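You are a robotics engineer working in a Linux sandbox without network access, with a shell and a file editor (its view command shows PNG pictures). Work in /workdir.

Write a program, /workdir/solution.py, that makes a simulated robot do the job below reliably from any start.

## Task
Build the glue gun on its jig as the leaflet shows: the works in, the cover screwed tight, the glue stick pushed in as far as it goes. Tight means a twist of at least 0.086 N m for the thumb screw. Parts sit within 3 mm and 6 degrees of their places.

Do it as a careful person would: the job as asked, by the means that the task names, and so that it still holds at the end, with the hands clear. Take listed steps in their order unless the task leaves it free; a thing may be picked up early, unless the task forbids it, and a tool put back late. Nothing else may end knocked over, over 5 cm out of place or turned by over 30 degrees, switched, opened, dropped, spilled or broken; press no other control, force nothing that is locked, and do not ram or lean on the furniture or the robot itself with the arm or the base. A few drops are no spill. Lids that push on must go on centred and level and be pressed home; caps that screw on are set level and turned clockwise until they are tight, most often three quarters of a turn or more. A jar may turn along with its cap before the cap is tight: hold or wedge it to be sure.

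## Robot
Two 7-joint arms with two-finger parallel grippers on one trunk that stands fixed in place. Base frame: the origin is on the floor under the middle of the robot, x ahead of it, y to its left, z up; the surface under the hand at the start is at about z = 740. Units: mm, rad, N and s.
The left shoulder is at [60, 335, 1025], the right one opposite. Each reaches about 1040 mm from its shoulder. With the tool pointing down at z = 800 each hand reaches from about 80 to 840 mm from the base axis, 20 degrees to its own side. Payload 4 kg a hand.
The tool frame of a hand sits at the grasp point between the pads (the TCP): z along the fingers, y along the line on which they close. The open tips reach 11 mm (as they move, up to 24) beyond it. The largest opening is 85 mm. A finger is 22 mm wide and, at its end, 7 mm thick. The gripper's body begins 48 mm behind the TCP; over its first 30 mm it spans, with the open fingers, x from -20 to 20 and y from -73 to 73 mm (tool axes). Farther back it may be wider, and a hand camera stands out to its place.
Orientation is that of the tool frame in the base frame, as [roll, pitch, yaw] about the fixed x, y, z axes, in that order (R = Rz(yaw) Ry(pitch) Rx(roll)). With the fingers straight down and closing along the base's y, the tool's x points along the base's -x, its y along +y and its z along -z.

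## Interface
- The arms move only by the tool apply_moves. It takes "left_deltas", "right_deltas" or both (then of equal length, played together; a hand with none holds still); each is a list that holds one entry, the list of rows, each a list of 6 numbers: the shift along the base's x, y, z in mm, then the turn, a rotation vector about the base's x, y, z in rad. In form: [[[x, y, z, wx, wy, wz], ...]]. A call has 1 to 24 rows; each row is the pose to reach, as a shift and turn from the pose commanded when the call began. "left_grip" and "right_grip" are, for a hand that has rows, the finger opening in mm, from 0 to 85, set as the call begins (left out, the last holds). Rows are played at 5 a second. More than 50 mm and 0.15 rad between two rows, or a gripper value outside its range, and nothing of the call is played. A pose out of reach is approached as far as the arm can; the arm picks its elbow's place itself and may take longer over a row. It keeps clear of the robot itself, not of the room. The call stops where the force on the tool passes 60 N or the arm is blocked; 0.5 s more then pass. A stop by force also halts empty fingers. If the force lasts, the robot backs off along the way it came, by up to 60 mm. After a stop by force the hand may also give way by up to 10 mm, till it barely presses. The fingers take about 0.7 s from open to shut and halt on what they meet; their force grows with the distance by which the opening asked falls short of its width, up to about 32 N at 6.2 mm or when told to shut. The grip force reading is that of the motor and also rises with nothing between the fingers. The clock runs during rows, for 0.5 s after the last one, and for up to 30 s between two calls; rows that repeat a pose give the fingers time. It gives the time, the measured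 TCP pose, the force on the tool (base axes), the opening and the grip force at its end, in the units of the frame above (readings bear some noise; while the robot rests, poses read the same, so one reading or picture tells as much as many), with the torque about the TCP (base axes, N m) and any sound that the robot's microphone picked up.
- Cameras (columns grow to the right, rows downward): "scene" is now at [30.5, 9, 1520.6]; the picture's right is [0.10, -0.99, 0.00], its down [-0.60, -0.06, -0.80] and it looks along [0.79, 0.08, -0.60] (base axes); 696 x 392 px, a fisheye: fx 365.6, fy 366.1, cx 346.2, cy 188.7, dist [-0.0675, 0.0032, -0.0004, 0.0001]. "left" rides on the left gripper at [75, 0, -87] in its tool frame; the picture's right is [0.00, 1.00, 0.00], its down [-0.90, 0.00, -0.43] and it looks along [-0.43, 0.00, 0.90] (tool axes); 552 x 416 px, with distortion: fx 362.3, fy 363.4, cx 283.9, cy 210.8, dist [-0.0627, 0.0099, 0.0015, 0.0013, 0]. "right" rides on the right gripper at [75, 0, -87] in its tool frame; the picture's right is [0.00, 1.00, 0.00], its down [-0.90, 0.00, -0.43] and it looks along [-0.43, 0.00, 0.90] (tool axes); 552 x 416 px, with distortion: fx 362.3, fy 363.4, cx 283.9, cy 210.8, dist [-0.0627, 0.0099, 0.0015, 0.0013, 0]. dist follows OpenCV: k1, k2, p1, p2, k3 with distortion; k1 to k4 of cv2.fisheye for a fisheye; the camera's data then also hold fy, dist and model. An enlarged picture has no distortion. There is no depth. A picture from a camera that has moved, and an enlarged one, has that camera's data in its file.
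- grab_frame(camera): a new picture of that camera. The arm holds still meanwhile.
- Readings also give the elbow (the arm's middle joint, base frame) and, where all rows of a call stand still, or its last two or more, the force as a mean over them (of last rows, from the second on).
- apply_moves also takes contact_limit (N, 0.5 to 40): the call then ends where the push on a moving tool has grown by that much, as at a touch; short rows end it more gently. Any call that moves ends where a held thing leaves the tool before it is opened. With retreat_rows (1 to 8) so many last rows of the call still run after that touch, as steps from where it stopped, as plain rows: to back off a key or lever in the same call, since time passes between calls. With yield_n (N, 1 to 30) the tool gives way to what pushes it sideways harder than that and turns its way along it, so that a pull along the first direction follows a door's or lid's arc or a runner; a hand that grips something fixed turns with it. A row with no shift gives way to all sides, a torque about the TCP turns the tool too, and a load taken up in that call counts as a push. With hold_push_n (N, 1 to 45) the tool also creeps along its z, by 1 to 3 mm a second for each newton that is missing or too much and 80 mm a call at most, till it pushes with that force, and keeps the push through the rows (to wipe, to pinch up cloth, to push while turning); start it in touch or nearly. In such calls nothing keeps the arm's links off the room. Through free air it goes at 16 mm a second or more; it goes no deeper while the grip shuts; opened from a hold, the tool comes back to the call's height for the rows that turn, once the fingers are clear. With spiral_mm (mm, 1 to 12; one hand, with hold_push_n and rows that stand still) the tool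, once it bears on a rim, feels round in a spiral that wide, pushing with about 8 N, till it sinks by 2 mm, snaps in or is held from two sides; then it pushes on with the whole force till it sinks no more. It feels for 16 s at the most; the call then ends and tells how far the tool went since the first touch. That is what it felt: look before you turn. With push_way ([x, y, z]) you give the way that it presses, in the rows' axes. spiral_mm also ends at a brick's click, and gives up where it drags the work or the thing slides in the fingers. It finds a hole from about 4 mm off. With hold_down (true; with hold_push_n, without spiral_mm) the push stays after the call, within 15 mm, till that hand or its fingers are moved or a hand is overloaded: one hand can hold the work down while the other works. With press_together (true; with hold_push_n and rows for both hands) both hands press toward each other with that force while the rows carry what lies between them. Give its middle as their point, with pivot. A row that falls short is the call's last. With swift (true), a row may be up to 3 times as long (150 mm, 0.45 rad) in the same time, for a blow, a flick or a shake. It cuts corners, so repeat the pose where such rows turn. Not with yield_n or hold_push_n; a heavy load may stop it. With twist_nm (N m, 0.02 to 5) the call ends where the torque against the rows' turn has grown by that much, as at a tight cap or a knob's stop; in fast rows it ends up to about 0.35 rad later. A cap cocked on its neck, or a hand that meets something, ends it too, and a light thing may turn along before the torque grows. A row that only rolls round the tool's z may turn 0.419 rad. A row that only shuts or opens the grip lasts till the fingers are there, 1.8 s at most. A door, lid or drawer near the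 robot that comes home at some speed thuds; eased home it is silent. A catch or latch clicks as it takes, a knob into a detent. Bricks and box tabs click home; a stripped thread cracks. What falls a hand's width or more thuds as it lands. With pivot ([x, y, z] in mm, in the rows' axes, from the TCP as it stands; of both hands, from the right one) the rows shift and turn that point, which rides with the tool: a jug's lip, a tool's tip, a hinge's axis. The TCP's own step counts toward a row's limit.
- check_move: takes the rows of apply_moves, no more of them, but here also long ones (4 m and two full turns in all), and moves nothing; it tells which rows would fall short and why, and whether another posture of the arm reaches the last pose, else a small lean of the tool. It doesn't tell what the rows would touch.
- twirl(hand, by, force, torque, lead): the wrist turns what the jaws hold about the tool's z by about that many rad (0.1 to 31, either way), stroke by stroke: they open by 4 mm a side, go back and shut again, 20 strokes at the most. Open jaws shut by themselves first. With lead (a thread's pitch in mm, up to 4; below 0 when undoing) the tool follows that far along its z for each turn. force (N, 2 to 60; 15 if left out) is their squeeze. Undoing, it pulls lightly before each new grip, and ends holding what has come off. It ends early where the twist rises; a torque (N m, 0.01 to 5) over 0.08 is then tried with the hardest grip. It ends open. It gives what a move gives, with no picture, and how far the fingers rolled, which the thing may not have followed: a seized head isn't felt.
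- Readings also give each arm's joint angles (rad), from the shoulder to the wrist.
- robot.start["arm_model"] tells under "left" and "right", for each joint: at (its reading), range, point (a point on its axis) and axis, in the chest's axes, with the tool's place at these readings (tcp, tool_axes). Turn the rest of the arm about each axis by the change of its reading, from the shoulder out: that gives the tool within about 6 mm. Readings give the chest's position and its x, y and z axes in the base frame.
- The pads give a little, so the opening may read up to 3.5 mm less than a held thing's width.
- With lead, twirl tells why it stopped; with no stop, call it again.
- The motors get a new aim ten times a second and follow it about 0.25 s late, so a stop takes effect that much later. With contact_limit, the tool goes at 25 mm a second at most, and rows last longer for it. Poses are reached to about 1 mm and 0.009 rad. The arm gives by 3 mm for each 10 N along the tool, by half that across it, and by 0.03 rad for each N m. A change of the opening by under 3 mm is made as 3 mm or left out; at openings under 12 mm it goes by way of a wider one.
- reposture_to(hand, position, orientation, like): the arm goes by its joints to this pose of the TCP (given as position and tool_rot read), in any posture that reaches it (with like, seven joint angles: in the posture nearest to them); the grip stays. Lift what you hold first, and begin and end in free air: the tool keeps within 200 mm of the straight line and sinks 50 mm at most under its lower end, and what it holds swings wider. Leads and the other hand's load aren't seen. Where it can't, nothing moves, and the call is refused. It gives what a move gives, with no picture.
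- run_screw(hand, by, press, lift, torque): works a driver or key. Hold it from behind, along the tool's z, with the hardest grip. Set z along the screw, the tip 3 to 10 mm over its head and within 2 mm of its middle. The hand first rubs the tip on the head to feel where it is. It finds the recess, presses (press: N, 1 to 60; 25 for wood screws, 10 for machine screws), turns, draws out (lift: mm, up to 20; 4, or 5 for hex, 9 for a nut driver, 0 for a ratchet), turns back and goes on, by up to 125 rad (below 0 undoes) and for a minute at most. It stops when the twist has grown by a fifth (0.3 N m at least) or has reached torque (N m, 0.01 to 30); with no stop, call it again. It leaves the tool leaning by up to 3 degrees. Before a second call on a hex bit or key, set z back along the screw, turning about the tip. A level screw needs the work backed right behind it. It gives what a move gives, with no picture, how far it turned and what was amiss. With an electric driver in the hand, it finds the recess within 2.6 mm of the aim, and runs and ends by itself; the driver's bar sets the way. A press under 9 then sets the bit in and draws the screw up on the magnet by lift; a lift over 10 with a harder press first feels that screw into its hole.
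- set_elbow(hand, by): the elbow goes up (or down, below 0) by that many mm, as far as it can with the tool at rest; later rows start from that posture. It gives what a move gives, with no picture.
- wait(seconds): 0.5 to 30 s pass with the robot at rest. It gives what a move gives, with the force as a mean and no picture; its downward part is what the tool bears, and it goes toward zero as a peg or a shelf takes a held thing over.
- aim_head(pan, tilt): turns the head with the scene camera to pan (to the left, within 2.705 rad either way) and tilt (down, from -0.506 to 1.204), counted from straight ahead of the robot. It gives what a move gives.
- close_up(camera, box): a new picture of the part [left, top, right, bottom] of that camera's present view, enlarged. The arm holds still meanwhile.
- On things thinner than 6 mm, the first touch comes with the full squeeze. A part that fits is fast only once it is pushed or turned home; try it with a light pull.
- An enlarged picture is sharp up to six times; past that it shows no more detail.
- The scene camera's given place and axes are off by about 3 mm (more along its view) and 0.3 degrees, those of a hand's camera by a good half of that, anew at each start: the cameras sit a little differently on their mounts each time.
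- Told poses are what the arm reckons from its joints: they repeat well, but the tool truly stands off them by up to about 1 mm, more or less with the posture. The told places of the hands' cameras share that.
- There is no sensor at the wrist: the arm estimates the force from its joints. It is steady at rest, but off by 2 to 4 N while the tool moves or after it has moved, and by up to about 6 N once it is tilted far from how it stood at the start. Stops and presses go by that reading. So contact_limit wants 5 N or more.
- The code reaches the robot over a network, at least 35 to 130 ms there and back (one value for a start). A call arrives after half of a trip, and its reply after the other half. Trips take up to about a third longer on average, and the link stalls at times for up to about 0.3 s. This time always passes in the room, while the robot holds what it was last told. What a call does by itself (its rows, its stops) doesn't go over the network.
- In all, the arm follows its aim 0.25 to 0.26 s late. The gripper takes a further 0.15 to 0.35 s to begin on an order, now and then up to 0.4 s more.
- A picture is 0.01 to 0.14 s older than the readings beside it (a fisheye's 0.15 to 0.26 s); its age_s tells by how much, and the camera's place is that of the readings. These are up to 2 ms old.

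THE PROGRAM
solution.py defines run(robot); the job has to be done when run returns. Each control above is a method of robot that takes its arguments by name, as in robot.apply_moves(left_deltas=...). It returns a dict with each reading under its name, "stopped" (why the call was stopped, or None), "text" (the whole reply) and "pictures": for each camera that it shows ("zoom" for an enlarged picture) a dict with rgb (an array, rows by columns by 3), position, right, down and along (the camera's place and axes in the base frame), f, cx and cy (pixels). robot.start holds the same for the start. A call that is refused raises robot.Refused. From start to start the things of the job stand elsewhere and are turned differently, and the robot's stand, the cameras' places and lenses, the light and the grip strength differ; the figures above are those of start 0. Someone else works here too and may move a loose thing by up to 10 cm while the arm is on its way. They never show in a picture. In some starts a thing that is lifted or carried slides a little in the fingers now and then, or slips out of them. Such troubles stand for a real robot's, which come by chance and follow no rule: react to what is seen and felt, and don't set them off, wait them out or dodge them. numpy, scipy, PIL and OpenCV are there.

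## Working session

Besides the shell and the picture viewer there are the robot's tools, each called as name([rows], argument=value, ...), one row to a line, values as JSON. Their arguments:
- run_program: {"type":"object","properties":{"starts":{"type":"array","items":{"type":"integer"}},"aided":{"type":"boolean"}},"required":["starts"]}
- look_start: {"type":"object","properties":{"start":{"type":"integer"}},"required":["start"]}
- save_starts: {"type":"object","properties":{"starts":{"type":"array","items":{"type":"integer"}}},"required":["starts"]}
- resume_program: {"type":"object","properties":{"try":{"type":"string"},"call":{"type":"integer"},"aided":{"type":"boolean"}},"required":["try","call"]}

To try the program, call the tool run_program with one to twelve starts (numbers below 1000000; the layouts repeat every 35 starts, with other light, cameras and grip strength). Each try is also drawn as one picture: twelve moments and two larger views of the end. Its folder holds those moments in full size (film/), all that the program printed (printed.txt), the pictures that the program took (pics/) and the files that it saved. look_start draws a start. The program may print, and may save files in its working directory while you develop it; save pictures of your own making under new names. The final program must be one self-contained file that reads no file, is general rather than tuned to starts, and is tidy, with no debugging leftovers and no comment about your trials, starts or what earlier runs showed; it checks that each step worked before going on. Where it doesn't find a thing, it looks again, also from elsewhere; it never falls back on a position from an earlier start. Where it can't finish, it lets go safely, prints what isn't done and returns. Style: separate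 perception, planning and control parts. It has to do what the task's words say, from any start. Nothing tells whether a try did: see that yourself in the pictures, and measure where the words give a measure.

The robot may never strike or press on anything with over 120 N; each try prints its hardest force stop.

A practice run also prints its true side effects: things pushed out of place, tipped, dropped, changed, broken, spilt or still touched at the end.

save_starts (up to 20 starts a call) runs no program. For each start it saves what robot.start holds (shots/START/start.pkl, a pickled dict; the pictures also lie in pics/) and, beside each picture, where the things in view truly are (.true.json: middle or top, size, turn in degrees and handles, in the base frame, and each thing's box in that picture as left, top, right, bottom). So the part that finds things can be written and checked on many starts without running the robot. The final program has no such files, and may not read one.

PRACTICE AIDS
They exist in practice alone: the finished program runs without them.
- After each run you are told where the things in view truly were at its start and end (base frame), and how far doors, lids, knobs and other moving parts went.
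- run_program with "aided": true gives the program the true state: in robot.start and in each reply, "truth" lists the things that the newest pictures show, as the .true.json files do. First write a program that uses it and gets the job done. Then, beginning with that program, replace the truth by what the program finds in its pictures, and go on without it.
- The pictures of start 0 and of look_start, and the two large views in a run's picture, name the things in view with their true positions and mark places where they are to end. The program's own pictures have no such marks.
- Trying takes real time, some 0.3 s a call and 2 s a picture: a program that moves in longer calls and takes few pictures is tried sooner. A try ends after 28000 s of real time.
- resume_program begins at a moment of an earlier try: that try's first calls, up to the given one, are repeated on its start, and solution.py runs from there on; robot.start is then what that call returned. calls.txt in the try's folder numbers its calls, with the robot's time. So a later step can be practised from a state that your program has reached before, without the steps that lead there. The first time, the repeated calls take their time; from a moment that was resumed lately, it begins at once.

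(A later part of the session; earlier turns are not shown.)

```bash
cd /workdir && cat src/00_head.py src/10_geometry.py src/20_models.py
```

```text
"""Builds the cordless glue gun on its jig, step by step as the leaflet shows.

The file has these parts: geometry, the models of the things, perception, planning, control
and the job. Things are found and measured by fitting the edges of their models to pictures.
"""

import itertools
from collections import Counter, namedtuple
from contextlib import contextmanager
from functools import cached_property, lru_cache, partial

import cv2
import numpy as np
from numpy.lib.stride_tricks import sliding_window_view
from scipy.ndimage import gaussian_filter, gaussian_filter1d, maximum_filter
from scipy.spatial import ConvexHull
from scipy.spatial.transform import Rotation
from scipy.special import expit

# ======================================================================================
# Geometry: poses are 4x4 matrices, lengths are in mm
# ======================================================================================

X, Y, Z = np.eye(3)


def unit(v):
    v = np.asarray(v, float)
    return v / (np.linalg.norm(v, axis=-1, keepdims=True) + 1e-12)


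def rot(vector):
    return cv2.Rodrigues(np.asarray(vector, float))[0]


def rot_vector(R):
    return Rotation.from_matrix(R).as_rotvec()


def pose(R=None, p=(0, 0, 0)):
    T = np.eye(4)
    if R is not None:
        T[:3, :3] = R
    T[:3, 3] = p
    return T


def shift(x=0.0, y=0.0, z=0.0):
    return pose(None, (x, y, z))


def turn(axis, degrees):
    return pose(rot(np.asarray(axis, float) * np.radians(degrees)))


def inverse(T):
    return pose(T[:3, :3].T, -T[:3, :3].T @ T[:3, 3])


def apply(T, points):
    return np.asarray(points, float) @ T[:3, :3].T + T[:3, 3]


def apply_all(poses, points):
    return points @ poses[:, :3, :3].transpose(0, 2, 1) + poses[:, None, :3, 3]


def moved(T, vector):
    """T shifted along the axes of its parent frame."""
    return shift(*vector) @ T


def nudged(T, step):
    """T shifted by step[:3] and turned by step[3:] about its own origin, in parent axes."""
    return pose(rot(step[3:]) @ T[:3, :3], T[:3, 3] + step[:3])


def difference(A, B):
    """The step that nudges B to A."""
    return np.r_[A[:3, 3] - B[:3, 3], rot_vector(A[:3, :3] @ B[:3, :3].T)]


def gap(A, B):
    """Distance (mm) and angle (degrees) between two poses."""
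    d = difference(A, B)
    return np.linalg.norm(d[:3]), np.degrees(np.linalg.norm(d[3:]))


def tipped(start, end):
    """The smallest turn that takes one direction to another."""
    axis = np.cross(start, end)
    angle = np.arctan2(np.linalg.norm(axis), np.dot(start, end))
    return pose(rot(angle * (unit(axis) if np.linalg.norm(axis) > 1e-9 else across(start))))


def across(axis):
    return unit(np.cross(axis, X if abs(axis[0]) < 0.9 else Y))


def levelled(T):
    return nudged(T, np.r_[0, 0, 0, rot_vector(tipped(T[:3, 2], Z)[:3, :3])])


def wrapped(degrees, middle=0.0):
    return middle + (degrees - middle + 180) % 360 - 180


class Solid:
    """A convex body spanned by two rings of corners and grown by a rounding radius."""

    def __init__(self, low, high, radius, colour):
        n = len(low)
        i, j = np.arange(n), (np.arange(n) + 1) % n
        self.corners = np.vstack([low, high])
        self.radius, self.colour = radius, colour
        self.centre = self.corners.mean(0)
        self.reach = np.linalg.norm(self.corners - self.centre, axis=1).max() + radius
        cap = np.cross(low - low.mean(0), low[j] - low.mean(0)).sum(0)
        normals = unit(np.vstack([np.cross(low[j] - low, high - low), cap, cap]))
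        anchors = np.vstack([low, low[0], high[0]])
        self.normals = normals * np.sign(((anchors - self.centre) * normals).sum(1))[:, None]
        self.offsets = (anchors * self.normals).sum(1) + radius
        self.edges = np.vstack([np.c_[i, j], np.c_[i + n, j + n], np.c_[j, j + n]])
        self.faces = np.vstack([np.c_[i, i * 0 + n], np.c_[i, i * 0 + n + 1], np.c_[i, j]])

    def distance(self, points):
        """Signed distance, underestimated off edges and corners."""
        return (points @ self.normals.T - self.offsets).max(-1)

    def hides(self, points, eye, margin):
        """Whether the body, grown by margin, lies between each point and the eye."""
        above = points @ self.normals.T - self.offsets - margin
        rate = (eye - points) @ self.normals.T
        at = -above / np.where(np.abs(rate) < 1e-9, 1e-9, rate)
        enter = np.where(rate <= -1e-9, at, 0).max(1)
        return enter < np.where(rate > -1e-9, at, 1).min(1)


def prism(outline, z0, z1, colour, radius=0.0, frame=np.eye(4)):
    """A convex outline (counter-clockwise) drawn out from z0 to z1."""
    outline = np.asarray(outline, float)
    along = unit(np.roll(outline, -1, 0) - outline)
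    inward = np.c_[-along[:, 1], along[:, 0]]
    before = np.roll(inward, 1, 0)
    core = outline + radius * (inward + before) / (1 + (inward * before).sum(1))[:, None]
    rings = [apply(frame, np.c_[core, np.full(len(core), z)]) for z in (z0 + radius, z1 - radius)]
    return Solid(*rings, radius, colour)


def box(xs, ys, zs, colour, radius=0.0, frame=np.eye(4)):
    outline = [(xs[0], ys[0]), (xs[1], ys[0]), (xs[1], ys[1]), (xs[0], ys[1])]
    return prism(outline, *zs, colour, radius, frame)


def circle(centre, axis, diameter, sides=24):
    axis = unit(axis)
    u = across(axis)
    angle = np.arange(sides)[:, None] * 2 * np.pi / sides
    ring = np.cos(angle) * u + np.sin(angle) * np.cross(axis, u)
    return np.asarray(centre, float) + ring * diameter / (1 + np.cos(np.pi / sides))


def rod(start, end, diameter, colour, radius=0.0, end_diameter=None, sides=24):
    """A cylinder or a cone."""
    start, end = np.asarray(start, float), np.asarray(end, float)
    axis = unit(end - start)
    low = circle(start + axis * radius, axis, diameter - 2 * radius, sides)
    high = circle(end - axis * radius, axis, (end_diameter or diameter) - 2 * radius, sides)
    return Solid(low, high, radius, colour)


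class Mark:
    """A closed line on a face: the rim of a hole or the border of a label."""

    def __init__(self, outline, normal):
        self.outline, self.normal = np.asarray(outline, float), unit(normal)


def hole(centre, normal, diameter):
    return Mark(circle(centre, normal, diameter), normal)


class Shape:
    """Solids and marks, with the points on their edges that a picture can show."""

    def __init__(self, solids, marks=(), spacing=1.5):
        self.solids, self.marks = list(solids), list(marks)
        rows = []
        for k, s in enumerate(self.solids):
            count = len(s.edges)
            rows.append(np.c_[s.corners[s.edges[:, 0]], s.corners[s.edges[:, 1]],
                              s.normals[s.faces[:, 0]], s.normals[s.faces[:, 1]],
                              np.full(count, s.radius), np.full(count, k)])
        for m in self.marks:
            count = len(m.outline)
            rows.append(np.c_[m.outline, np.roll(m.outline, -1, 0), np.tile(m.normal, (count, 2)),
                              np.zeros(count), np.full(count, -1)])
        rows = np.vstack(rows)
        self.start, self.span = rows[:, :3], rows[:, 3:6] - rows[:, :3]
        self.left, self.right = rows[:, 6:9], rows[:, 9:12]
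        self.radius, self.owner = rows[:, 12], rows[:, 13].astype(int)
        self.sharp = ((self.left * self.right).sum(1) < 0.85) | (self.owner < 0)
        counts = np.maximum(1, np.round(np.linalg.norm(self.span, axis=1) / spacing)).astype(int)
        self.lengths = np.linalg.norm(self.span, axis=1) / counts
        self.edge = np.repeat(np.arange(len(rows)), counts)
        self.fraction = np.concatenate([(np.arange(c) + 0.5) / c for c in counts])
        self.corners = np.vstack([s.corners for s in self.solids])
        self.radii = np.concatenate([np.full(len(s.corners), s.radius) for s in self.solids])
        self._drop_seams()
        self.centre = (self.points.min(0) + self.points.max(0)) / 2
        self.reach = np.linalg.norm(self.points - self.centre, axis=1).max()

    def _drop_seams(self):
        """Leave out the edges that lie in or on another solid of the same colour."""
        edge = self.edge
        points = (self.start[edge] + self.span[edge] * self.fraction[:, None]
                  + unit(self.left[edge] + self.right[edge]) * self.radius[edge, None])
        colours = np.array([s.colour for s in self.solids] + [""])[self.owner[edge]]
        buried = np.zeros(len(edge), bool)
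        for k, s in enumerate(self.solids):
            buried |= (self.owner[edge] != k) & (colours == s.colour) & (s.distance(points) < 0.05)
        self.edge, self.fraction = edge[~buried], self.fraction[~buried]
        self.points = points[~buried]

    @cached_property
    def areas(self):
        """The mean area that each of the colours takes up in a picture."""
        return {colour: ConvexHull(np.vstack([s.corners for s in self.solids if s.colour == colour])).area / 4
                for colour in {s.colour for s in self.solids}}

    def bottom(self, T):
        return (apply(T, self.corners)[:, 2] - self.radii).min()

    def base(self, T):
        """The lowest height of the main body, which comes first among the solids."""
        return apply(T, self.solids[0].corners)[:, 2].min() - self.solids[0].radius

    def hides(self, points, eye, margin=0.0, owner=None):
        hidden = np.zeros(len(points), bool)
        rays = unit(points - eye)
        for k, s in enumerate(self.solids):
            offset = s.centre - eye
            near = offset @ offset - (rays @ offset) ** 2 < (s.reach + max(margin, 0)) ** 2
            near &= ~hidden if owner is None else ~hidden & (owner != k)
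            if near.any():
                hidden[near] = s.hides(points[near], eye, margin)
        return hidden

    def edge_points(self, eye, edge, fraction):
        """Points on the rounded edges as seen from the eye, their outward sides and kinds."""
        core = self.start[edge] + self.span[edge] * fraction[:, None]
        left, right, ray = self.left[edge], self.right[edge], unit(eye - core)
        facing_left, facing_right = (left * ray).sum(1), (right * ray).sum(1)
        outline = (facing_left > 0) != (facing_right > 0)
        crease = (np.minimum(facing_left, facing_right) > 0.12) & self.sharp[edge]
        middle, side = unit(left + right), unit(np.cross(self.span[edge], ray))
        side *= np.where((side * middle).sum(1) < 0, -1, 1)[:, None]
        points = core + self.radius[edge, None] * np.where(outline[:, None], side, middle)
        return points, side, outline, crease

    def contour(self, eye, keep=None):
        """Indices, points, outward sides and outline flags of the edge points in sight."""
        points, side, outline, crease = self.edge_points(eye, self.edge, self.fraction)
        index = np.flatnonzero((outline | crease) & (True if keep is None else keep(points)))
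        owner = self.owner[self.edge[index]]
        lifted = points[index] + 0.15 * unit(eye - points[index])
        index = index[~self.hides(lifted, eye, 0.02, owner)]
        return index, points[index], side[index], outline[index]


# ======================================================================================
# Models. The gun's frame: x to the rear, y away from the handle, z up from the jig
# ======================================================================================

TABLE, JIG_TOP, BOARD_TOP, RACK_TOP = 740.0, 752.0, 748.0, 16.0
FLOOR, WALL_TOP, BOSS_TOP, COVER_TOP, BORE = 4.9, 14.8, 25.5, 29.6, 14.9
OUTLINE = np.array([(-84, -14), (-58, -22), (-36, -22), (-20, -42), (22, -42), (42, -150),
                    (48, -156), (80, -150), (83, -143), (64, -36), (72, -20), (72, 14), (64, 22),
                    (-58, 22), (-84, 14)], float)
PIECES = ([0, 1, 2, 13, 14], [13, 2, 9, 10, 11, 12], [2, 3, 4, 9], [4, 5, 6, 7, 8, 9])
BOSSES = ((-26, -21.5), (28, 13.5), (62.4, -141.6))
PIN = (-4, -31)
PEGS = ((-48.5, -27), (77, -13), (24, -85), (79, -91), (64.5, -158), (-38.5, 27), (41, 27))
JIG_MIDDLE, JIG_HOLD, LEAFLET_LEAN = (-8, -62, 0), (-100, -38, 0), 29.0
HEAD, PITCH, THREAD, LET_GO = 9.0, 0.7, 4.7, 7.5
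STICK_OUT, GUIDE_MOUTH, STICK_HOME = 86.0, 62.0, -43.0
RACK_HOLES, CRADLE = ((-75, -95), (-30, -95), (15, -95)), (0, 111, 15.5)
# x, y, turn, length, width, height of the side ribs, height of the end ribs
POCKETS = {"heater": (-60, 0, 0, 37, 21.2, 11.3, 7.1),
           "sleeve": (-27.5, 0, 0, 19, 19, 10.3, 10.3),
           "carriage": (4, 0, 0, 17, 23, 10.3, 10.3),
           "guide": (54, 0, 0, 23, 19, 10.3, 10.3),
           "pilot light": (23.5, -21, 0, 12, 12, 10.3, 10.3),
           "switch": (47, -24, 0, 19, 13, 10.3, 10.3),
           "cell": (50, -74, 10.5, 19, 66, 13.9, 13.9),
           "charging module": (58.8, -121.6, 10.5, 21, 11, 10.3, 10.3)}


def block(length, width, height, colour, radius):
    return box((-length / 2, length / 2), (-width / 2, width / 2), (-height / 2, height / 2),
               colour, radius)


def label(x, y, length, width, degrees=0.0):
    corners = np.array([(-1, -1, 0), (1, -1, 0), (1, 1, 0), (-1, 1, 0)]) * (length, width, 0) / 2
    return Mark(apply(shift(x, y) @ turn(Z, degrees), corners), Z)


def housing_shape():
    solids = [prism(OUTLINE[piece], 0, 4.3, "yellow") for piece in PIECES]
    walls = [(OUTLINE[i], OUTLINE[(i + 1) % 15]) for i in range(15) if i not in (3, 10, 14)]
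    walls += [(OUTLINE[10], (72, -5)), ((72, 5), OUTLINE[11]),
              (OUTLINE[14], (-84, 8)), ((-84, -8), OUTLINE[0])]
    for start, end in walls:
        dx, dy = np.subtract(end, start)
        frame = shift(*start) @ turn(Z, np.degrees(np.arctan2(dy, dx)))
        solids.append(box((0, np.hypot(dx, dy)), (0, 2.3), (3, WALL_TOP), "yellow", 0.45, frame))
    for x, y, degrees, length, width, sides, ends in POCKETS.values():
        frame, a, b = shift(x, y) @ turn(Z, degrees), length / 2, width / 2
        for xs, ys, top in (((-a, a), (b, b + 2), sides), ((-a, a), (-b - 2, -b), sides),
                            ((a, a + 2), (-b - 2, b + 2), ends),
                            ((-a - 2, -a), (-b - 2, b + 2), ends)):
            solids.append(box(xs, ys, (3, top), "yellow", 0.45, frame))
    solids += [rod((x, y, 1), (x, y, BOSS_TOP), 9.2, "yellow") for x, y in BOSSES]
    solids += [rod((*PIN, 1), (*PIN, 23.9), 5.1, "yellow"),
               rod((*PIN, 23.9), (*PIN, 24.7), 5.1, "yellow", end_diameter=3.6)]
    return Shape(solids, [hole((x, y, BOSS_TOP), Z, 4.2) for x, y in BOSSES], 2.0)


def jig_shape():
    return Shape([box((-123, 107), (-172, 48), (-12, 0), "slate", 2.2)]
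                 + [rod((x, y, 0), (x, y, 8), 10, "steel", sides=12) for x, y in PEGS], (), 6.0)


def cover_shape():
    marks = [hole((x, y, 0), Z, 5.3) for x, y in BOSSES]
    marks += [hole((23.5, -21, 0), Z, 8.7), label(47, -24, 10.8, 10.8), label(-10, 4, 40, 13),
              label(52.5, -87.1, 24, 66, 10.5)]
    marks += [label(-70 + 6 * i, 0, 2, 16, -15) for i in range(5)]
    return Shape([prism(OUTLINE[piece], WALL_TOP - COVER_TOP, 0, "yellow") for piece in PIECES],
                 marks, 2.0)


def left_board_shape():
    return Shape([box((-80, 80), (-110, 110), (-8, 0), "wood", 0.5),
                  rod((45, -30.5, -1), (45, -30.5, 6), 4.6, "wood", sides=8),
                  *(box((x - 2, x + 2), (-80, -30), (-1, 8), "wood") for x in (-11.5, 11.5))],
                 (), 3.0)


def right_board_shape():
    solids = [box((-100, 100), (-125, 125), (-8, 0), "wood", 0.5),
              box((-92, 32), (-108, -82), (-1, RACK_TOP), "wood", 0.3)]
    for x in (-45, 45):
        solids.append(box((x - 5, x + 5), (100, 122), (-1, 12), "wood", 0.3))
        solids += [box((x - 5, x + 5), (y - 2.2, y + 2.2), (0, 16), "wood", 0.3)
                   for y in (105.2, 116.8)]
    return Shape(solids, [hole((x, y, RACK_TOP), Z, 5.5) for x, y in RACK_HOLES], 2.0)


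def leaflet_shape():
    return Shape([box((0, 3), (-210, 210), (1.5, 301), "white", 0, turn(Y, LEAFLET_LEAN))], (), 6.0)


def bored_block_shape(length, width, colour):
    return Shape([block(length, width, 20, colour, 1.5)],
                 [hole(X * s * length / 2, X * s, 12) for s in (1, -1)], 1.0)


def heater_shape():
    return Shape([block(36, 20, 20, "steel", 3), rod(-17 * X, -32 * X, 14, "black"),
                  rod(-32 * X, -40 * X, 14, "black", end_diameter=8.8),
                  rod(-40 * X, -51 * X, 8.4, "brass", end_diameter=2.4)], (), 1.2)


def pilot_shape():
    return Shape([block(11, 11, 19, "grey", 1), rod(8 * Z, 16 * Z, 5, "green", sides=16),
                  rod(16 * Z, 17 * Z, 5, "green", end_diameter=3, sides=16)], (), 1.0)


def switch_shape():
    return Shape([block(18, 12, 14, "black", 1),
                  box((-3.5, 3.5), (-3.5, 3.5), (5, 21), "red", 0.7)], (), 1.0)


def trigger_shape():
    lever = ([(-3, 0), (4, -26.5), (17, -20), (4, -2)],
             [(4, -26.5), (-1.5, -44), (4, -50), (13.5, -46), (17, -20)])
    return Shape([rod(-9 * Z, 9 * Z, 13, "black")] + [prism(o, -7, 7, "black", 0.8) for o in lever],
                 [hole(9 * s * Z, s * Z, 5.8) for s in (1, -1)], 1.2)


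def cell_shape():
    return Shape([rod(-32.5 * Y, 32.5 * Y, 18, "blue", 0.6)],
                 [hole(32.5 * s * Y, s * Y, 12) for s in (1, -1)], 1.5)


def screw_shape():
    return Shape([rod(-4.5 * Z, 4.5 * Z, 16, "brass", 1.2),
                  rod(-18.5 * Z, -4 * Z, 3.8, "brass", 0.8, sides=16)], (), 1.0)


# Two opposite faces: frame's y runs from one to the other; patch is their half size in x and z.
Grip = namedtuple("Grip", "frame width patch")


def block_grips(length, width, height, radius):
    a, b, c = np.array([length, width, height]) / 2 - radius
    return [Grip(np.eye(4), width, (a, c)), Grip(turn(Z, 90), length, (b, c)),
            Grip(turn(X, 90), height, (a, b))]


def turns(axis, count):
    return [turn(axis, 360 * i / count) for i in range(count)]


def combined(first, second):
    return [A @ B for A in first for B in second]


class Kind:
    """A sort of thing.

    symmetries are the turns that leave it the same; rests are the directions in its frame
    that point up when it lies on a flat top; a round thing has an axis.
    """

    def __init__(self, name, shape, symmetries=(np.eye(4),), rests=(Z,), grips=(), axis=None):
        self.name, self.shape, self.grips, self.axis = name, shape, grips, axis
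        self.symmetries = np.array(symmetries)
        self.rests = [tipped(unit(up), Z) for up in rests]

    def resting(self, T, height):
        """T raised or lowered until the part stands on a top at that height."""
        return moved(T, (height - self.shape.bottom(T)) * Z)

    def nearest(self, T, goal):
        """The pose that looks like T and is turned least from the goal."""
        poses = T @ self.symmetries
        T = poses[np.argmax((poses[:, :3, :3] * goal[:3, :3]).sum((1, 2)))]
        if self.axis is None:
            return T
        return T @ pose(rot(self.axis * (rot_vector(T[:3, :3].T @ goal[:3, :3]) @ self.axis)))

    def rolled(self, T):
        """The pose that looks like T in which a round thing has a level direction across it."""
        if self.axis is None or abs(T[2, :3] @ self.axis) > 0.98:
            return T
        return T @ tipped(np.roll(self.axis, 1), unit(np.cross(T[2, :3], self.axis)))


def block_kind(name, shape, size, radius):
    return Kind(name, shape, combined(turns(X, 2), turns(Z, 2)), (Z, X, Y),
                block_grips(*size, radius))


def make_kinds():
    return {kind.name: kind for kind in (
        Kind("jig", jig_shape()), Kind("housing", housing_shape()), Kind("leaflet", leaflet_shape()),
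        Kind("left board", left_board_shape()), Kind("right board", right_board_shape()),
        block_kind("sleeve", bored_block_shape(18, 18, "red"), (18, 18, 20), 1.5),
        Kind("heater", heater_shape(), turns(X, 4), [Z], block_grips(36, 20, 20, 3)[:1]),
        block_kind("guide", bored_block_shape(22, 18, "black"), (22, 18, 20), 1.5),
        block_kind("carriage", bored_block_shape(16, 22, "white"), (16, 22, 20), 1.5),
        Kind("pilot light", pilot_shape(), turns(Z, 4), (Z, X), block_grips(11, 11, 19, 1)[:1]),
        Kind("switch", switch_shape(), turns(Z, 2), (Z, X, Y),
             block_grips(18, 12, 14, 1)[:2]
             + [Grip(shift(z=14) @ turn(Z, a), 7, (2.8, 6.3)) for a in (0, 90)]),
        Kind("trigger", trigger_shape(), [np.eye(4)],
             ((-0.015, 0.05, 1), (-0.015, 0.05, -1), (0.993, 0.113, 0), (-0.9, -0.44, 0)),
             [Grip(turn(Z, -72), 12.4, (1.5, 9)), Grip(turn(X, 90), 18, (5, 5)),
              Grip(turn(Z, 6.5) @ shift(-0.8, -21.8), 56.6, (1.5, 7))]),
        block_kind("charging module", Shape([block(20, 10, 18, "green", 1)], (), 1.0),
                   (20, 10, 18), 1),
        Kind("cell", cell_shape(), combined(turns(Y, 24), turns(Z, 2)), (Z, Y),
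             [Grip(turn(Z, 90), 18, (20, 1.5)), Grip(np.eye(4), 65, (6, 6))], Y),
        Kind("cover", cover_shape(), [np.eye(4)], [Z],
             [Grip(shift(45.5, -55, -7.4) @ turn(Z, 100.3), 42.5, (9, 7))]),
        Kind("screw", screw_shape(), turns(Z, 24), (Z, -Z, X),
             [Grip(np.eye(4), 16, (1.5, 3.4)), Grip(shift(z=-12), 3.8, (0.5, 6))], Z),
        Kind("stick", Shape([rod(-75 * X, 75 * X, 7, "white", 0.7)], (), 1.5),
             combined(turns(X, 24), turns(Z, 2)), [Z], [Grip(shift(64), 7, (10, 1))], X))}


KINDS = make_kinds()
LEVER = Kind("lever", KINDS["trigger"].shape, grips=[Grip(shift(6, -43) @ turn(Z, 77.5), 15, (3, 6))])
FIXTURES = ("jig", "housing", "leaflet", "left board", "right board")
FLOORS = (BOARD_TOP + RACK_TOP, BOARD_TOP + 12, JIG_TOP + FLOOR, JIG_TOP, BOARD_TOP, TABLE)
WORKS = ("sleeve", "heater", "guide", "carriage", "pilot light", "switch", "trigger",
         "charging module", "cell")

# How a part goes in: the heights over its seat below which it is in, below which it has caught
# the opening, and at which it is free; and how far off it may be and still go in.
Entry = namedtuple("Entry", "inside caught free play")
ENTRIES = {**dict.fromkeys(WORKS, Entry(3.0, 5.0, 8.0, 0.9)), "heater": Entry(1.7, 5.5, 9.0, 0.9),
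           "trigger": Entry(2.2, 13.0, 22.0, 1.0), "cover": Entry(0.6, 4.7, 9.5, 0.5),
           "screw": Entry(0.5, 5.4, 9.0, 0.7)}


def seat_of(name):
    """Where one of the works belongs, in the gun's frame."""
    x, y, degrees = POCKETS[name][:3] if name in POCKETS else (*PIN, 0)
    return KINDS[name].resting(shift(x, y) @ turn(Z, degrees), FLOOR)


def screw_at(boss, rise):
    """The pose, in the gun's frame, of a screw whose head is rise above the cover."""
    return shift(*boss, COVER_TOP + rise + HEAD / 2)


def stick_at(tip):
    """The pose, in the gun's frame, of the stick when its tip has come to that x."""
    return shift(tip + 75, 0, BORE)


def tip_depth(width):
    """How far the finger tips reach beyond the TCP at an opening."""
    return np.sqrt(57.5 ** 2 - (width / 2 - 5.6) ** 2) - 32.55


def pad_shape(width):
    """The two finger pads in the tool's frame."""
    angle = np.linspace(0, np.pi / 2, 6)
    corner = np.c_[6 + 5 * np.cos(angle), 5 * np.sin(angle) - 5]
    outline = np.vstack([[(-11, -37.5), (11, -37.5)], corner, corner[::-1] * (-1, 1)])
    frame = shift(z=tip_depth(width)) @ turn(X, 90)
    return Shape([prism(outline, y, y + 6.58, "black", 0, frame)
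                  for y in (width / 2, -width / 2 - 6.58)], (), 1.0)


def finger_boxes(width, opening):
    """Boxes (x, y and z ranges) that the fingers sweep between two openings, tips first."""
    tip = tip_depth(width)
    return [((-side, side), sorted((s * width / 2, s * (opening / 2 + out))),
             (tip - back, tip - front))
            for side, out, front, back in ((11, 6.6, 0, 37.5), (7.5, 11.3, 5.5, 40),
                                           (7.5, 12.8, 8.5, 40), (14, 22, 33, 62), (20, 32, 43, 75))
            for s in (1, -1)]


@lru_cache(maxsize=None)
def finger_shape(width):
    return Shape([box(*sides, "black") for sides in finger_boxes(width, width)], (), 1000)


BODY_BOXES = [((-20, 20), (-73, 73), (-85, -48)), ((-45, 45), (-45, 45), (-150, -62)),
              ((45, 105), (-22, 22), (-125, -72)), ((-55, 55), (-55, 55), (-360, -150))]
```

```bash
cd /workdir && cat src/30_vision.py src/35_match.py
```

```text
# ======================================================================================
# Perception: pictures, and fitting models to them
# ======================================================================================

LINEAR = ((np.arange(256) / 255) ** 2.2).astype(np.float32)
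NEAR_REACHES = (2, 1.5, 1, 1, 0.6, 0.4, 0.3)
FAR_REACHES = (4, 3, *NEAR_REACHES)


def camera_pose(picture):
    u, _, v = np.linalg.svd(np.array([picture[k] for k in ("right", "down", "along")]).T)
    return pose(u @ v, picture["position"])


def light_of(rgb, gain):
    """The linear light in a picture; where red is clipped, it is guessed from the other two."""
    light = LINEAR[rgb] * np.float32(gain)
    red, green, blue = np.moveaxis(light, -1, 0)
    guess = green * np.clip(green / (blue + 1e-4), 1, 2.2) ** 0.6
    light[..., 0] = np.where(rgb[..., 0] > 250, np.maximum(red, guess), red)
    return light


class View:
    """An enlarged picture, the pose of its camera, and the things that stand in its way."""

    def __init__(self, picture, correction, gain):
        self.pose = correction @ camera_pose(picture)
        self.focal, self.middle = picture["f"], np.array([picture["cx"], picture["cy"]])
        self.light = cv2.GaussianBlur(light_of(picture["rgb"], gain), (0, 0), 0.6)
        self.size = np.array(self.light.shape[1::-1])
        self.blockers = []

    @property
    def eye(self):
        return self.pose[:3, 3]

    def project(self, points):
        local = (points - self.eye) @ self.pose[:3, :3]
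        return self.middle + self.focal * local[..., :2] / np.maximum(local[..., 2:], 1.0)

    def cast(self, place, height):
        """The point at a height that a place in the picture shows."""
        ray = self.pose[:3, :3] @ np.r_[(place - self.middle) / self.focal, 1]
        return self.eye + ray * (height - self.eye[2]) / min(ray[2], -1e-3)

    def pixel(self, point):
        """The size of a pixel at a point, in mm."""
        return np.linalg.norm(point - self.eye) / self.focal

    def off_centre(self, point):
        return abs(self.project(point) / self.size - 0.5).max()

    def frames(self, points):
        place = self.project(points)
        return ((place > 3) & (place < self.size - 4)).all(-1)

    def sees(self, points, others=()):
        seen = self.frames(points)
        for shape, T, margin in (*self.blockers, *others):
            back = inverse(T)
            seen[seen] = ~shape.hides(apply(back, points[seen]), apply(back, self.eye), margin)
        return seen

    def sample(self, image, points):
        place = self.project(points).astype(np.float32)
        return cv2.remap(image, place[..., 0], place[..., 1], cv2.INTER_LINEAR,
                         borderMode=cv2.BORDER_REPLICATE)


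class Trace:
    """The edge points of a shape that a view shows."""

    def __init__(self, view, shape, T, others=()):
        index, points, side, outline = shape.contour(apply(inverse(T), view.eye),
                                                     lambda p: view.frames(apply(T, p)))
        seen = view.sees(apply(T, points), others)
        edge = shape.edge[index[seen]]
        self.view, self.outline, self.owner = view, outline[seen], shape.owner[edge]
        self.points, self.side = apply(T, points[seen]), side[seen] @ T[:3, :3].T
        self.along, self.length = unit(shape.span[edge]) @ T[:3, :3].T, shape.lengths[edge]
        self.pixel = view.pixel(self.points.mean(0) if len(edge) else T[:3, 3])

    def edges(self, reach):
        """Offset (mm, outward) and contrast of the likeliest edge within reach of each point."""
        reach = max(reach, 1.5 * self.pixel)
        step = max(self.pixel / 2, reach / 24)
        count = int(np.ceil(reach / step))
        offsets = step * np.arange(-count - 6, count + 7)
        line = self.points[:, None] + self.side[:, None] * offsets[:, None]
        profile = np.mean([self.view.sample(self.view.light, line + self.along[:, None] * 2 * k * step)
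                           for k in range(-2, 3)], axis=0)
        slope = gaussian_filter1d(profile, 1.6, axis=1, order=1)
        level = gaussian_filter1d(profile, 4.0, axis=1) + 0.004
        sharp = np.linalg.norm(slope, axis=2)[:, 5:-5]
        contrast = 230 * np.linalg.norm(slope * level ** -0.55, axis=2)[:, 6:-6]
        before, here, after = sharp[:, :-2], sharp[:, 1:-1], sharp[:, 2:]
        offsets = offsets[6:-6]
        merit = np.sqrt(contrast) * np.exp(-(offsets / reach) ** 2) * ((here > before) & (here >= after))
        best = np.arange(len(merit)), merit.argmax(1)
        bend = np.minimum(before - 2 * here + after, -1e-9)[best]
        offset = offsets[best[1]] + np.clip((before - after)[best] / bend, -1, 1) * step / 2
        return offset, np.where(merit[best] > 0, contrast[best], 0)


def fit(shapes, T, views, spread, reaches, others=(), slack=0.0, axes=np.eye(3)):
    """Refine the pose T, known to within spread, until the model's edges lie on the pictured ones.

    shapes is one shape, or one for each view. Each view may be off by slack on its own.
    spread holds three shifts and three turns, along and about the axes.
    """
    shapes = shapes if isinstance(shapes, list) else [shapes] * len(views)
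    root = np.kron(np.eye(2), axes) / spread
    prior, start = root @ root.T, T
    own, play = [np.zeros(6) for _ in views], np.repeat([slack, slack / 300], 3) ** 2
    for reach in reaches:
        normal, pull, parts = prior.copy(), prior @ difference(start, T), []
        for shape, view, offset in zip(shapes, views, own):
            trace = Trace(view, shape, nudged(T, offset), others)
            A, b = np.zeros((6, 6)), np.zeros(6)
            if len(trace.points) > 5:
                error, contrast = trace.edges(reach)
                noise = 0.05 + 0.3 * trace.pixel
                weight = np.minimum(contrast / 15, 1) / (1 + (error / max(reach / 3, noise)) ** 2)
                weight *= np.where(trace.outline, 1, 0.4) * np.where(trace.side[:, 2] < -0.2, 0.5, 1)
                J = np.c_[trace.side, np.cross(trace.points - T[:3, 3], trace.side)]
                weighted = J.T * weight / (8 * noise ** 2)
                H = weighted @ J
                loosen = np.linalg.inv(np.eye(6) + H * play)
                A, b = loosen @ H, loosen @ (weighted @ error + H @ offset)
            normal, pull = normal + A, pull + b
            parts.append((A, b))
        step = np.linalg.solve(normal, pull)
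        own = [play * (b - A @ step) for A, b in parts]
        T = nudged(T, step)
    return T




TABLE_TONE = (0.20, 0.36, 0.27)
# The ranges of each colour's redness, yellowness and lightness (logarithms, white-balanced).
COLOURS = {"black": ((-0.3, 0.7), (-0.4, 1.0), (-7.0, -2.9)),
           "red": ((1.5, 6.0), (0.5, 4.0), (-5.0, 0.0)),
           "blue": ((-4.0, -1.1), (-3.5, -1.3), (-4.0, 0.0)),
           "green": ((-6.0, -1.3), (-0.7, 2.5), (-5.0, 0.0)),
           "yellow": ((0.1, 1.0), (1.65, 6.0), (-4.0, 0.0)),
           "brass": ((-0.1, 1.2), (2.2, 6.0), (-4.6, -1.0)),
           "white": ((-0.2, 0.35), (-0.3, 0.8), (-1.8, 1.0)),
           "grey": ((-0.25, 0.4), (-0.3, 0.9), (-3.6, -1.3)),
           "steel": ((-0.25, 0.4), (-0.3, 1.0), (-2.6, 1.0)),
           "slate": ((-0.15, 0.1), (-0.3, 0.05), (-2.5, -1.8)),
           "wood": ((0.27, 0.75), (0.65, 1.45), (-2.2, -0.2)),
           "table": ((-0.9, -0.42), (-0.3, 0.3), (-3.6, -0.6))}
BACKDROP = ("table", "wood", "slate")


def white_balance(view, spot, extent):
    """The gain that gives its true colour to the bare table around a spot."""
    ticks = np.linspace(-1, 1, 15)
    points = spot + np.stack(np.meshgrid(ticks * extent[0], ticks * extent[1], 0), -1)[:, :, 0]
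    return np.array(TABLE_TONE) / np.median(view.sample(view.light, points), axis=(0, 1))


def colour_maps(light):
    """How surely each pixel has each of the colours, from 0 to 1."""
    red, green, blue = np.moveaxis(np.log(light + 0.004), -1, 0)
    traits = red - green, (red + green) / 2 - blue, (red + green + blue) / 3
    fits = {name: np.exp(-sum(((trait - trait.clip(*limits)) / soft) ** 2
                              for trait, limits, soft in zip(traits, ranges, (0.15, 0.25, 0.35))))
            for name, ranges in COLOURS.items()}
    return {name: own / (1 + 2 * sum(fits[other] for other in BACKDROP if other != name))
            for name, own in fits.items()}


def edge_maps(light, directions):
    """How clearly an edge of each direction runs through each pixel."""
    tone = cv2.GaussianBlur((light + 0.004) ** 0.35, (0, 0), 0.6)
    dx, dy = (cv2.Sobel(tone, cv2.CV_32F, i, 1 - i) / 8 for i in (1, 0))
    maps = []
    for angle in np.arange(directions) * np.pi / directions:
        c, s = np.float32([np.cos(angle), np.sin(angle)])
        edge = np.linalg.norm(c * dx + s * dy, axis=2) - np.linalg.norm(c * dy - s * dx, axis=2)
        edge = np.maximum(edge, 0)
        edge *= edge / (cv2.dilate(edge, np.ones((5, 5))) + 1e-6)
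        maps.append(edge / (edge + 0.012))
    return maps


@lru_cache(maxsize=None)
def attitudes(kind, cell, leaning=False):
    """The ways in which a thing may lie, flat or leaning, that differ on a map of that cell size."""
    step, tips = np.clip(np.degrees(2.4 * cell / kind.shape.reach), 3, 15), kind.rests
    if leaning:
        step, rank = 16.0, np.arange(140)
        height, angle = 1 - (2 * rank + 1) / 140, rank * np.pi * (3 - np.sqrt(5))
        ups = np.c_[np.cos(angle), np.sin(angle)] * np.sqrt(1 - height ** 2)[:, None]
        tips = [tipped(np.r_[up, z], Z) for up, z in zip(ups, height)]
    kept, alike = [], np.zeros((0, 16))
    for tip, yaw in itertools.product(tips, np.arange(0, 360, step)):
        T = turn(Z, yaw) @ tip
        if not (alike @ T.ravel() > 2 + 2 * np.cos(np.radians(0.75 * step))).any():
            kept.append(T)
            alike = np.vstack([alike, (T @ kind.symmetries).reshape(-1, 16)])
    return kept


class Cues:
    """Coarse maps of a view's edges and colours, less the colours that known things explain."""

    DIRECTIONS, BORDER = 8, 40

    def __init__(self, view, spot, cell, known=()):
        self.view, self.cell = view, max(cell, view.pixel(spot))
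        size = np.round(view.size * view.pixel(spot) / self.cell).astype(int)
        self.scale = size / view.size
        light = cv2.resize(view.light, tuple(size), interpolation=cv2.INTER_AREA)
        colours, free = colour_maps(light), np.ones(size[::-1], np.float32)
        for shape, T in known:
            patches = [(s.colour, s.corners, s.radius) for s in shape.solids]
            for colour, corners, radius in patches + [("black", m.outline, 0) for m in shape.marks]:
                hull = cv2.convexHull(np.round(self.place(apply(T, corners))).astype(np.int32))
                inside = cv2.fillConvexPoly(np.zeros_like(free), hull, 1)
                cv2.polylines(inside, [hull], True, 1, 1 + int(2 * (radius + 1) / self.cell))
                if colour not in BACKDROP:
                    free *= 1 - inside * np.minimum(4 * colours[colour], 1)
        self.colours = {name: colour * free for name, colour in colours.items()}
        self.maps = np.pad(edge_maps(light, self.DIRECTIONS) + list(self.colours.values()),
                           ((0, 0), (self.BORDER,) * 2, (self.BORDER,) * 2))

    def place(self, points):
        return (self.view.project(points) + 0.5) * self.scale - 0.5

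    def layer(self, colour):
        return self.DIRECTIONS + list(COLOURS).index(colour)

    def spots(self, kind, floor):
        """Points where the colours suit a thing, the best first."""
        shape, response = kind.shape, 0.0
        sigma = shape.reach / 2.5 / self.cell
        for colour, area in shape.areas.items():
            sureness = self.colours[colour] ** (2 if shape.reach > 60 else 1)
            near, far = (gaussian_filter(sureness, sigma * k, truncate=3) for k in (1, 2.5))
            expected = min(area / (2 * np.pi * (sigma * self.cell) ** 2), 1) / 3
            response += np.clip((near - far) / expected, -1, 1) + 0.1 * near
        y, x = np.nonzero((response == maximum_filter(response, int(2 * sigma) | 1)) & (response > 0.2))
        height = floor + min(shape.centre[2] - shape.bottom(np.eye(4)), 12)
        return [(response[j, i], self.view.cast((np.array([i, j]) + 0.5) / self.scale - 0.5, height))
                for i, j in zip(x, y)]

    def moves(self, point, shifts):
        """By how many cells the shifts move a point."""
        moves = np.round(self.place(point + shifts) - self.place(point))
        return moves.clip(-self.BORDER, self.BORDER).astype(int)

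    def votes(self, shape, T, others=(), low=(0, 0), size=(1, 1)):
        """How well the shape at T matches, for a window of moves that begins at low."""
        trace = Trace(self.view, shape, T, others)
        places = self.place(trace.points)
        dx, dy = (self.place(trace.points + trace.along) - places).T
        lengths, rim = np.hypot(dx, dy) * trace.length * self.cell, trace.outline
        slopes = np.round(np.arctan2(dx, -dy) / np.pi * self.DIRECTIONS).astype(int) % self.DIRECTIONS
        tints = np.array([self.layer(s.colour) for s in shape.solids])[trace.owner[rim]]
        aside = (self.place(trace.points + trace.side * 1.5 * self.cell) - places)[rim]
        places = np.vstack([places, places[rim] - aside, places[rim] + aside])
        edges = np.where(rim, 1, 0.5) * lengths
        weights = np.r_[edges, 0.6 * lengths[rim], -0.3 * lengths[rim]].astype(np.float32)
        windows = sliding_window_view(self.maps, tuple(size[::-1]), axis=(1, 2))
        corners = np.round(places).astype(int) + low + self.BORDER
        x, y = np.clip(corners, 0, np.array(windows.shape[2:0:-1]) - 1).T
        total = np.tensordot(weights, windows[np.r_[slopes, tints, tints], y, x], 1)
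        return total - 0.3 * edges.sum() - 0.15 * lengths[rim].sum()


def match(kind, cues, spot, span, floors, turned, others=()):
    """Scored poses of a thing within span of a spot, its lowest point at one of the floors."""
    shape, cell, floor = kind.shape, cues[0].cell, np.mean(floors)
    ticks = np.arange(-span, span + cell / 2, cell)
    shifts = np.stack(np.meshgrid(ticks, ticks, np.subtract(floors, floor)), -1).reshape(-1, 3)
    windows = []
    for moves in (c.moves(spot, shifts) for c in cues):
        low, size = moves.min(0), np.ptp(moves, axis=0) + 1
        windows.append((low, size, (moves - low) @ (1, size[0])))
    found, best = [], []
    for T in turned:
        T = kind.resting(moved(T, spot - apply(T, shape.centre)), floor)
        votes = sum(c.votes(shape, T, others, low, size).take(index)
                    for c, (low, size, index) in zip(cues, windows))
        found.append((votes.max(), moved(T, shifts[votes.argmax()])))
    for score, T in sorted(found, key=lambda item: -item[0]):
        if len(best) < 4 and all(gap(kind.nearest(T, other), other)[1] > 25 for _, other in best):
            best.append((score, T))
    return best


def refine(kind, T, views, span, degrees, rise, others=()):
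    """Measure a thing that has shifted by up to span, and turned a little, from the pose T."""
    shape, centre = kind.shape, apply(T, kind.shape.centre)
    cell = np.clip(shape.reach / 90, 0.8, 1.5)
    count = int(np.radians(degrees) * shape.reach / (2 * cell) + 0.5)
    turned = [turn(Z, degrees * i / max(count, 1)) @ T for i in range(-count, count + 1)]
    cues = [Cues(view, centre, cell) for view in views]
    T = match(kind, cues, centre, span, [shape.bottom(T)], turned, others)[0][1]
    spread = (2, 2, rise, 1e-3, 1e-3, 3 / shape.reach)
    return fit(shape, T, views, spread, (3, *NEAR_REACHES), others, 0.3 * (len(views) - 1))


def evidence(shape, T, views, others=()):
    """The share of a shape's edges that the views show, and the length (mm) by which they win."""
    shown = length = 0.0
    for view in views:
        trace = Trace(view, shape, T, others)
        if len(trace.points) > 5:
            slack = 0.25 + 0.6 * trace.pixel
            error, contrast = trace.edges(2 * slack)
            weights = np.where(trace.outline, 1, 0.5) * trace.length
            shown += weights @ (contrast / (contrast + 4) * np.exp(-(error / slack) ** 2 / 2))
            length += weights.sum()
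    return shown / max(length, 1.0), shown - 0.3 * length


def mount_error(widths, views):
    """How a hand camera sits off its told place, from views of the pads in the tool's frame."""
    shapes, results = [pad_shape(width) for width in widths], []
    for guess in itertools.product((-2.5, 2.5), (-4, 0, 4), (-2.5, 2.5)):
        T = fit(shapes, shift(*guess), views, [3] * 3 + [0.002] * 3, (4, 3, 2, 2, 1.5, 1, 1, 0.5))
        results.append((sum(evidence(s, T, [view])[0] for s, view in zip(shapes, views)), T))
    share, T = max(results, key=lambda result: result[0])
    T = fit(shapes, shift(*T[:3, 3]), views, [3] * 3 + [0.002] * 3, (1, 0.5, 0.5, 0.3, 0.3))
    return inverse(T), share / len(views)
```

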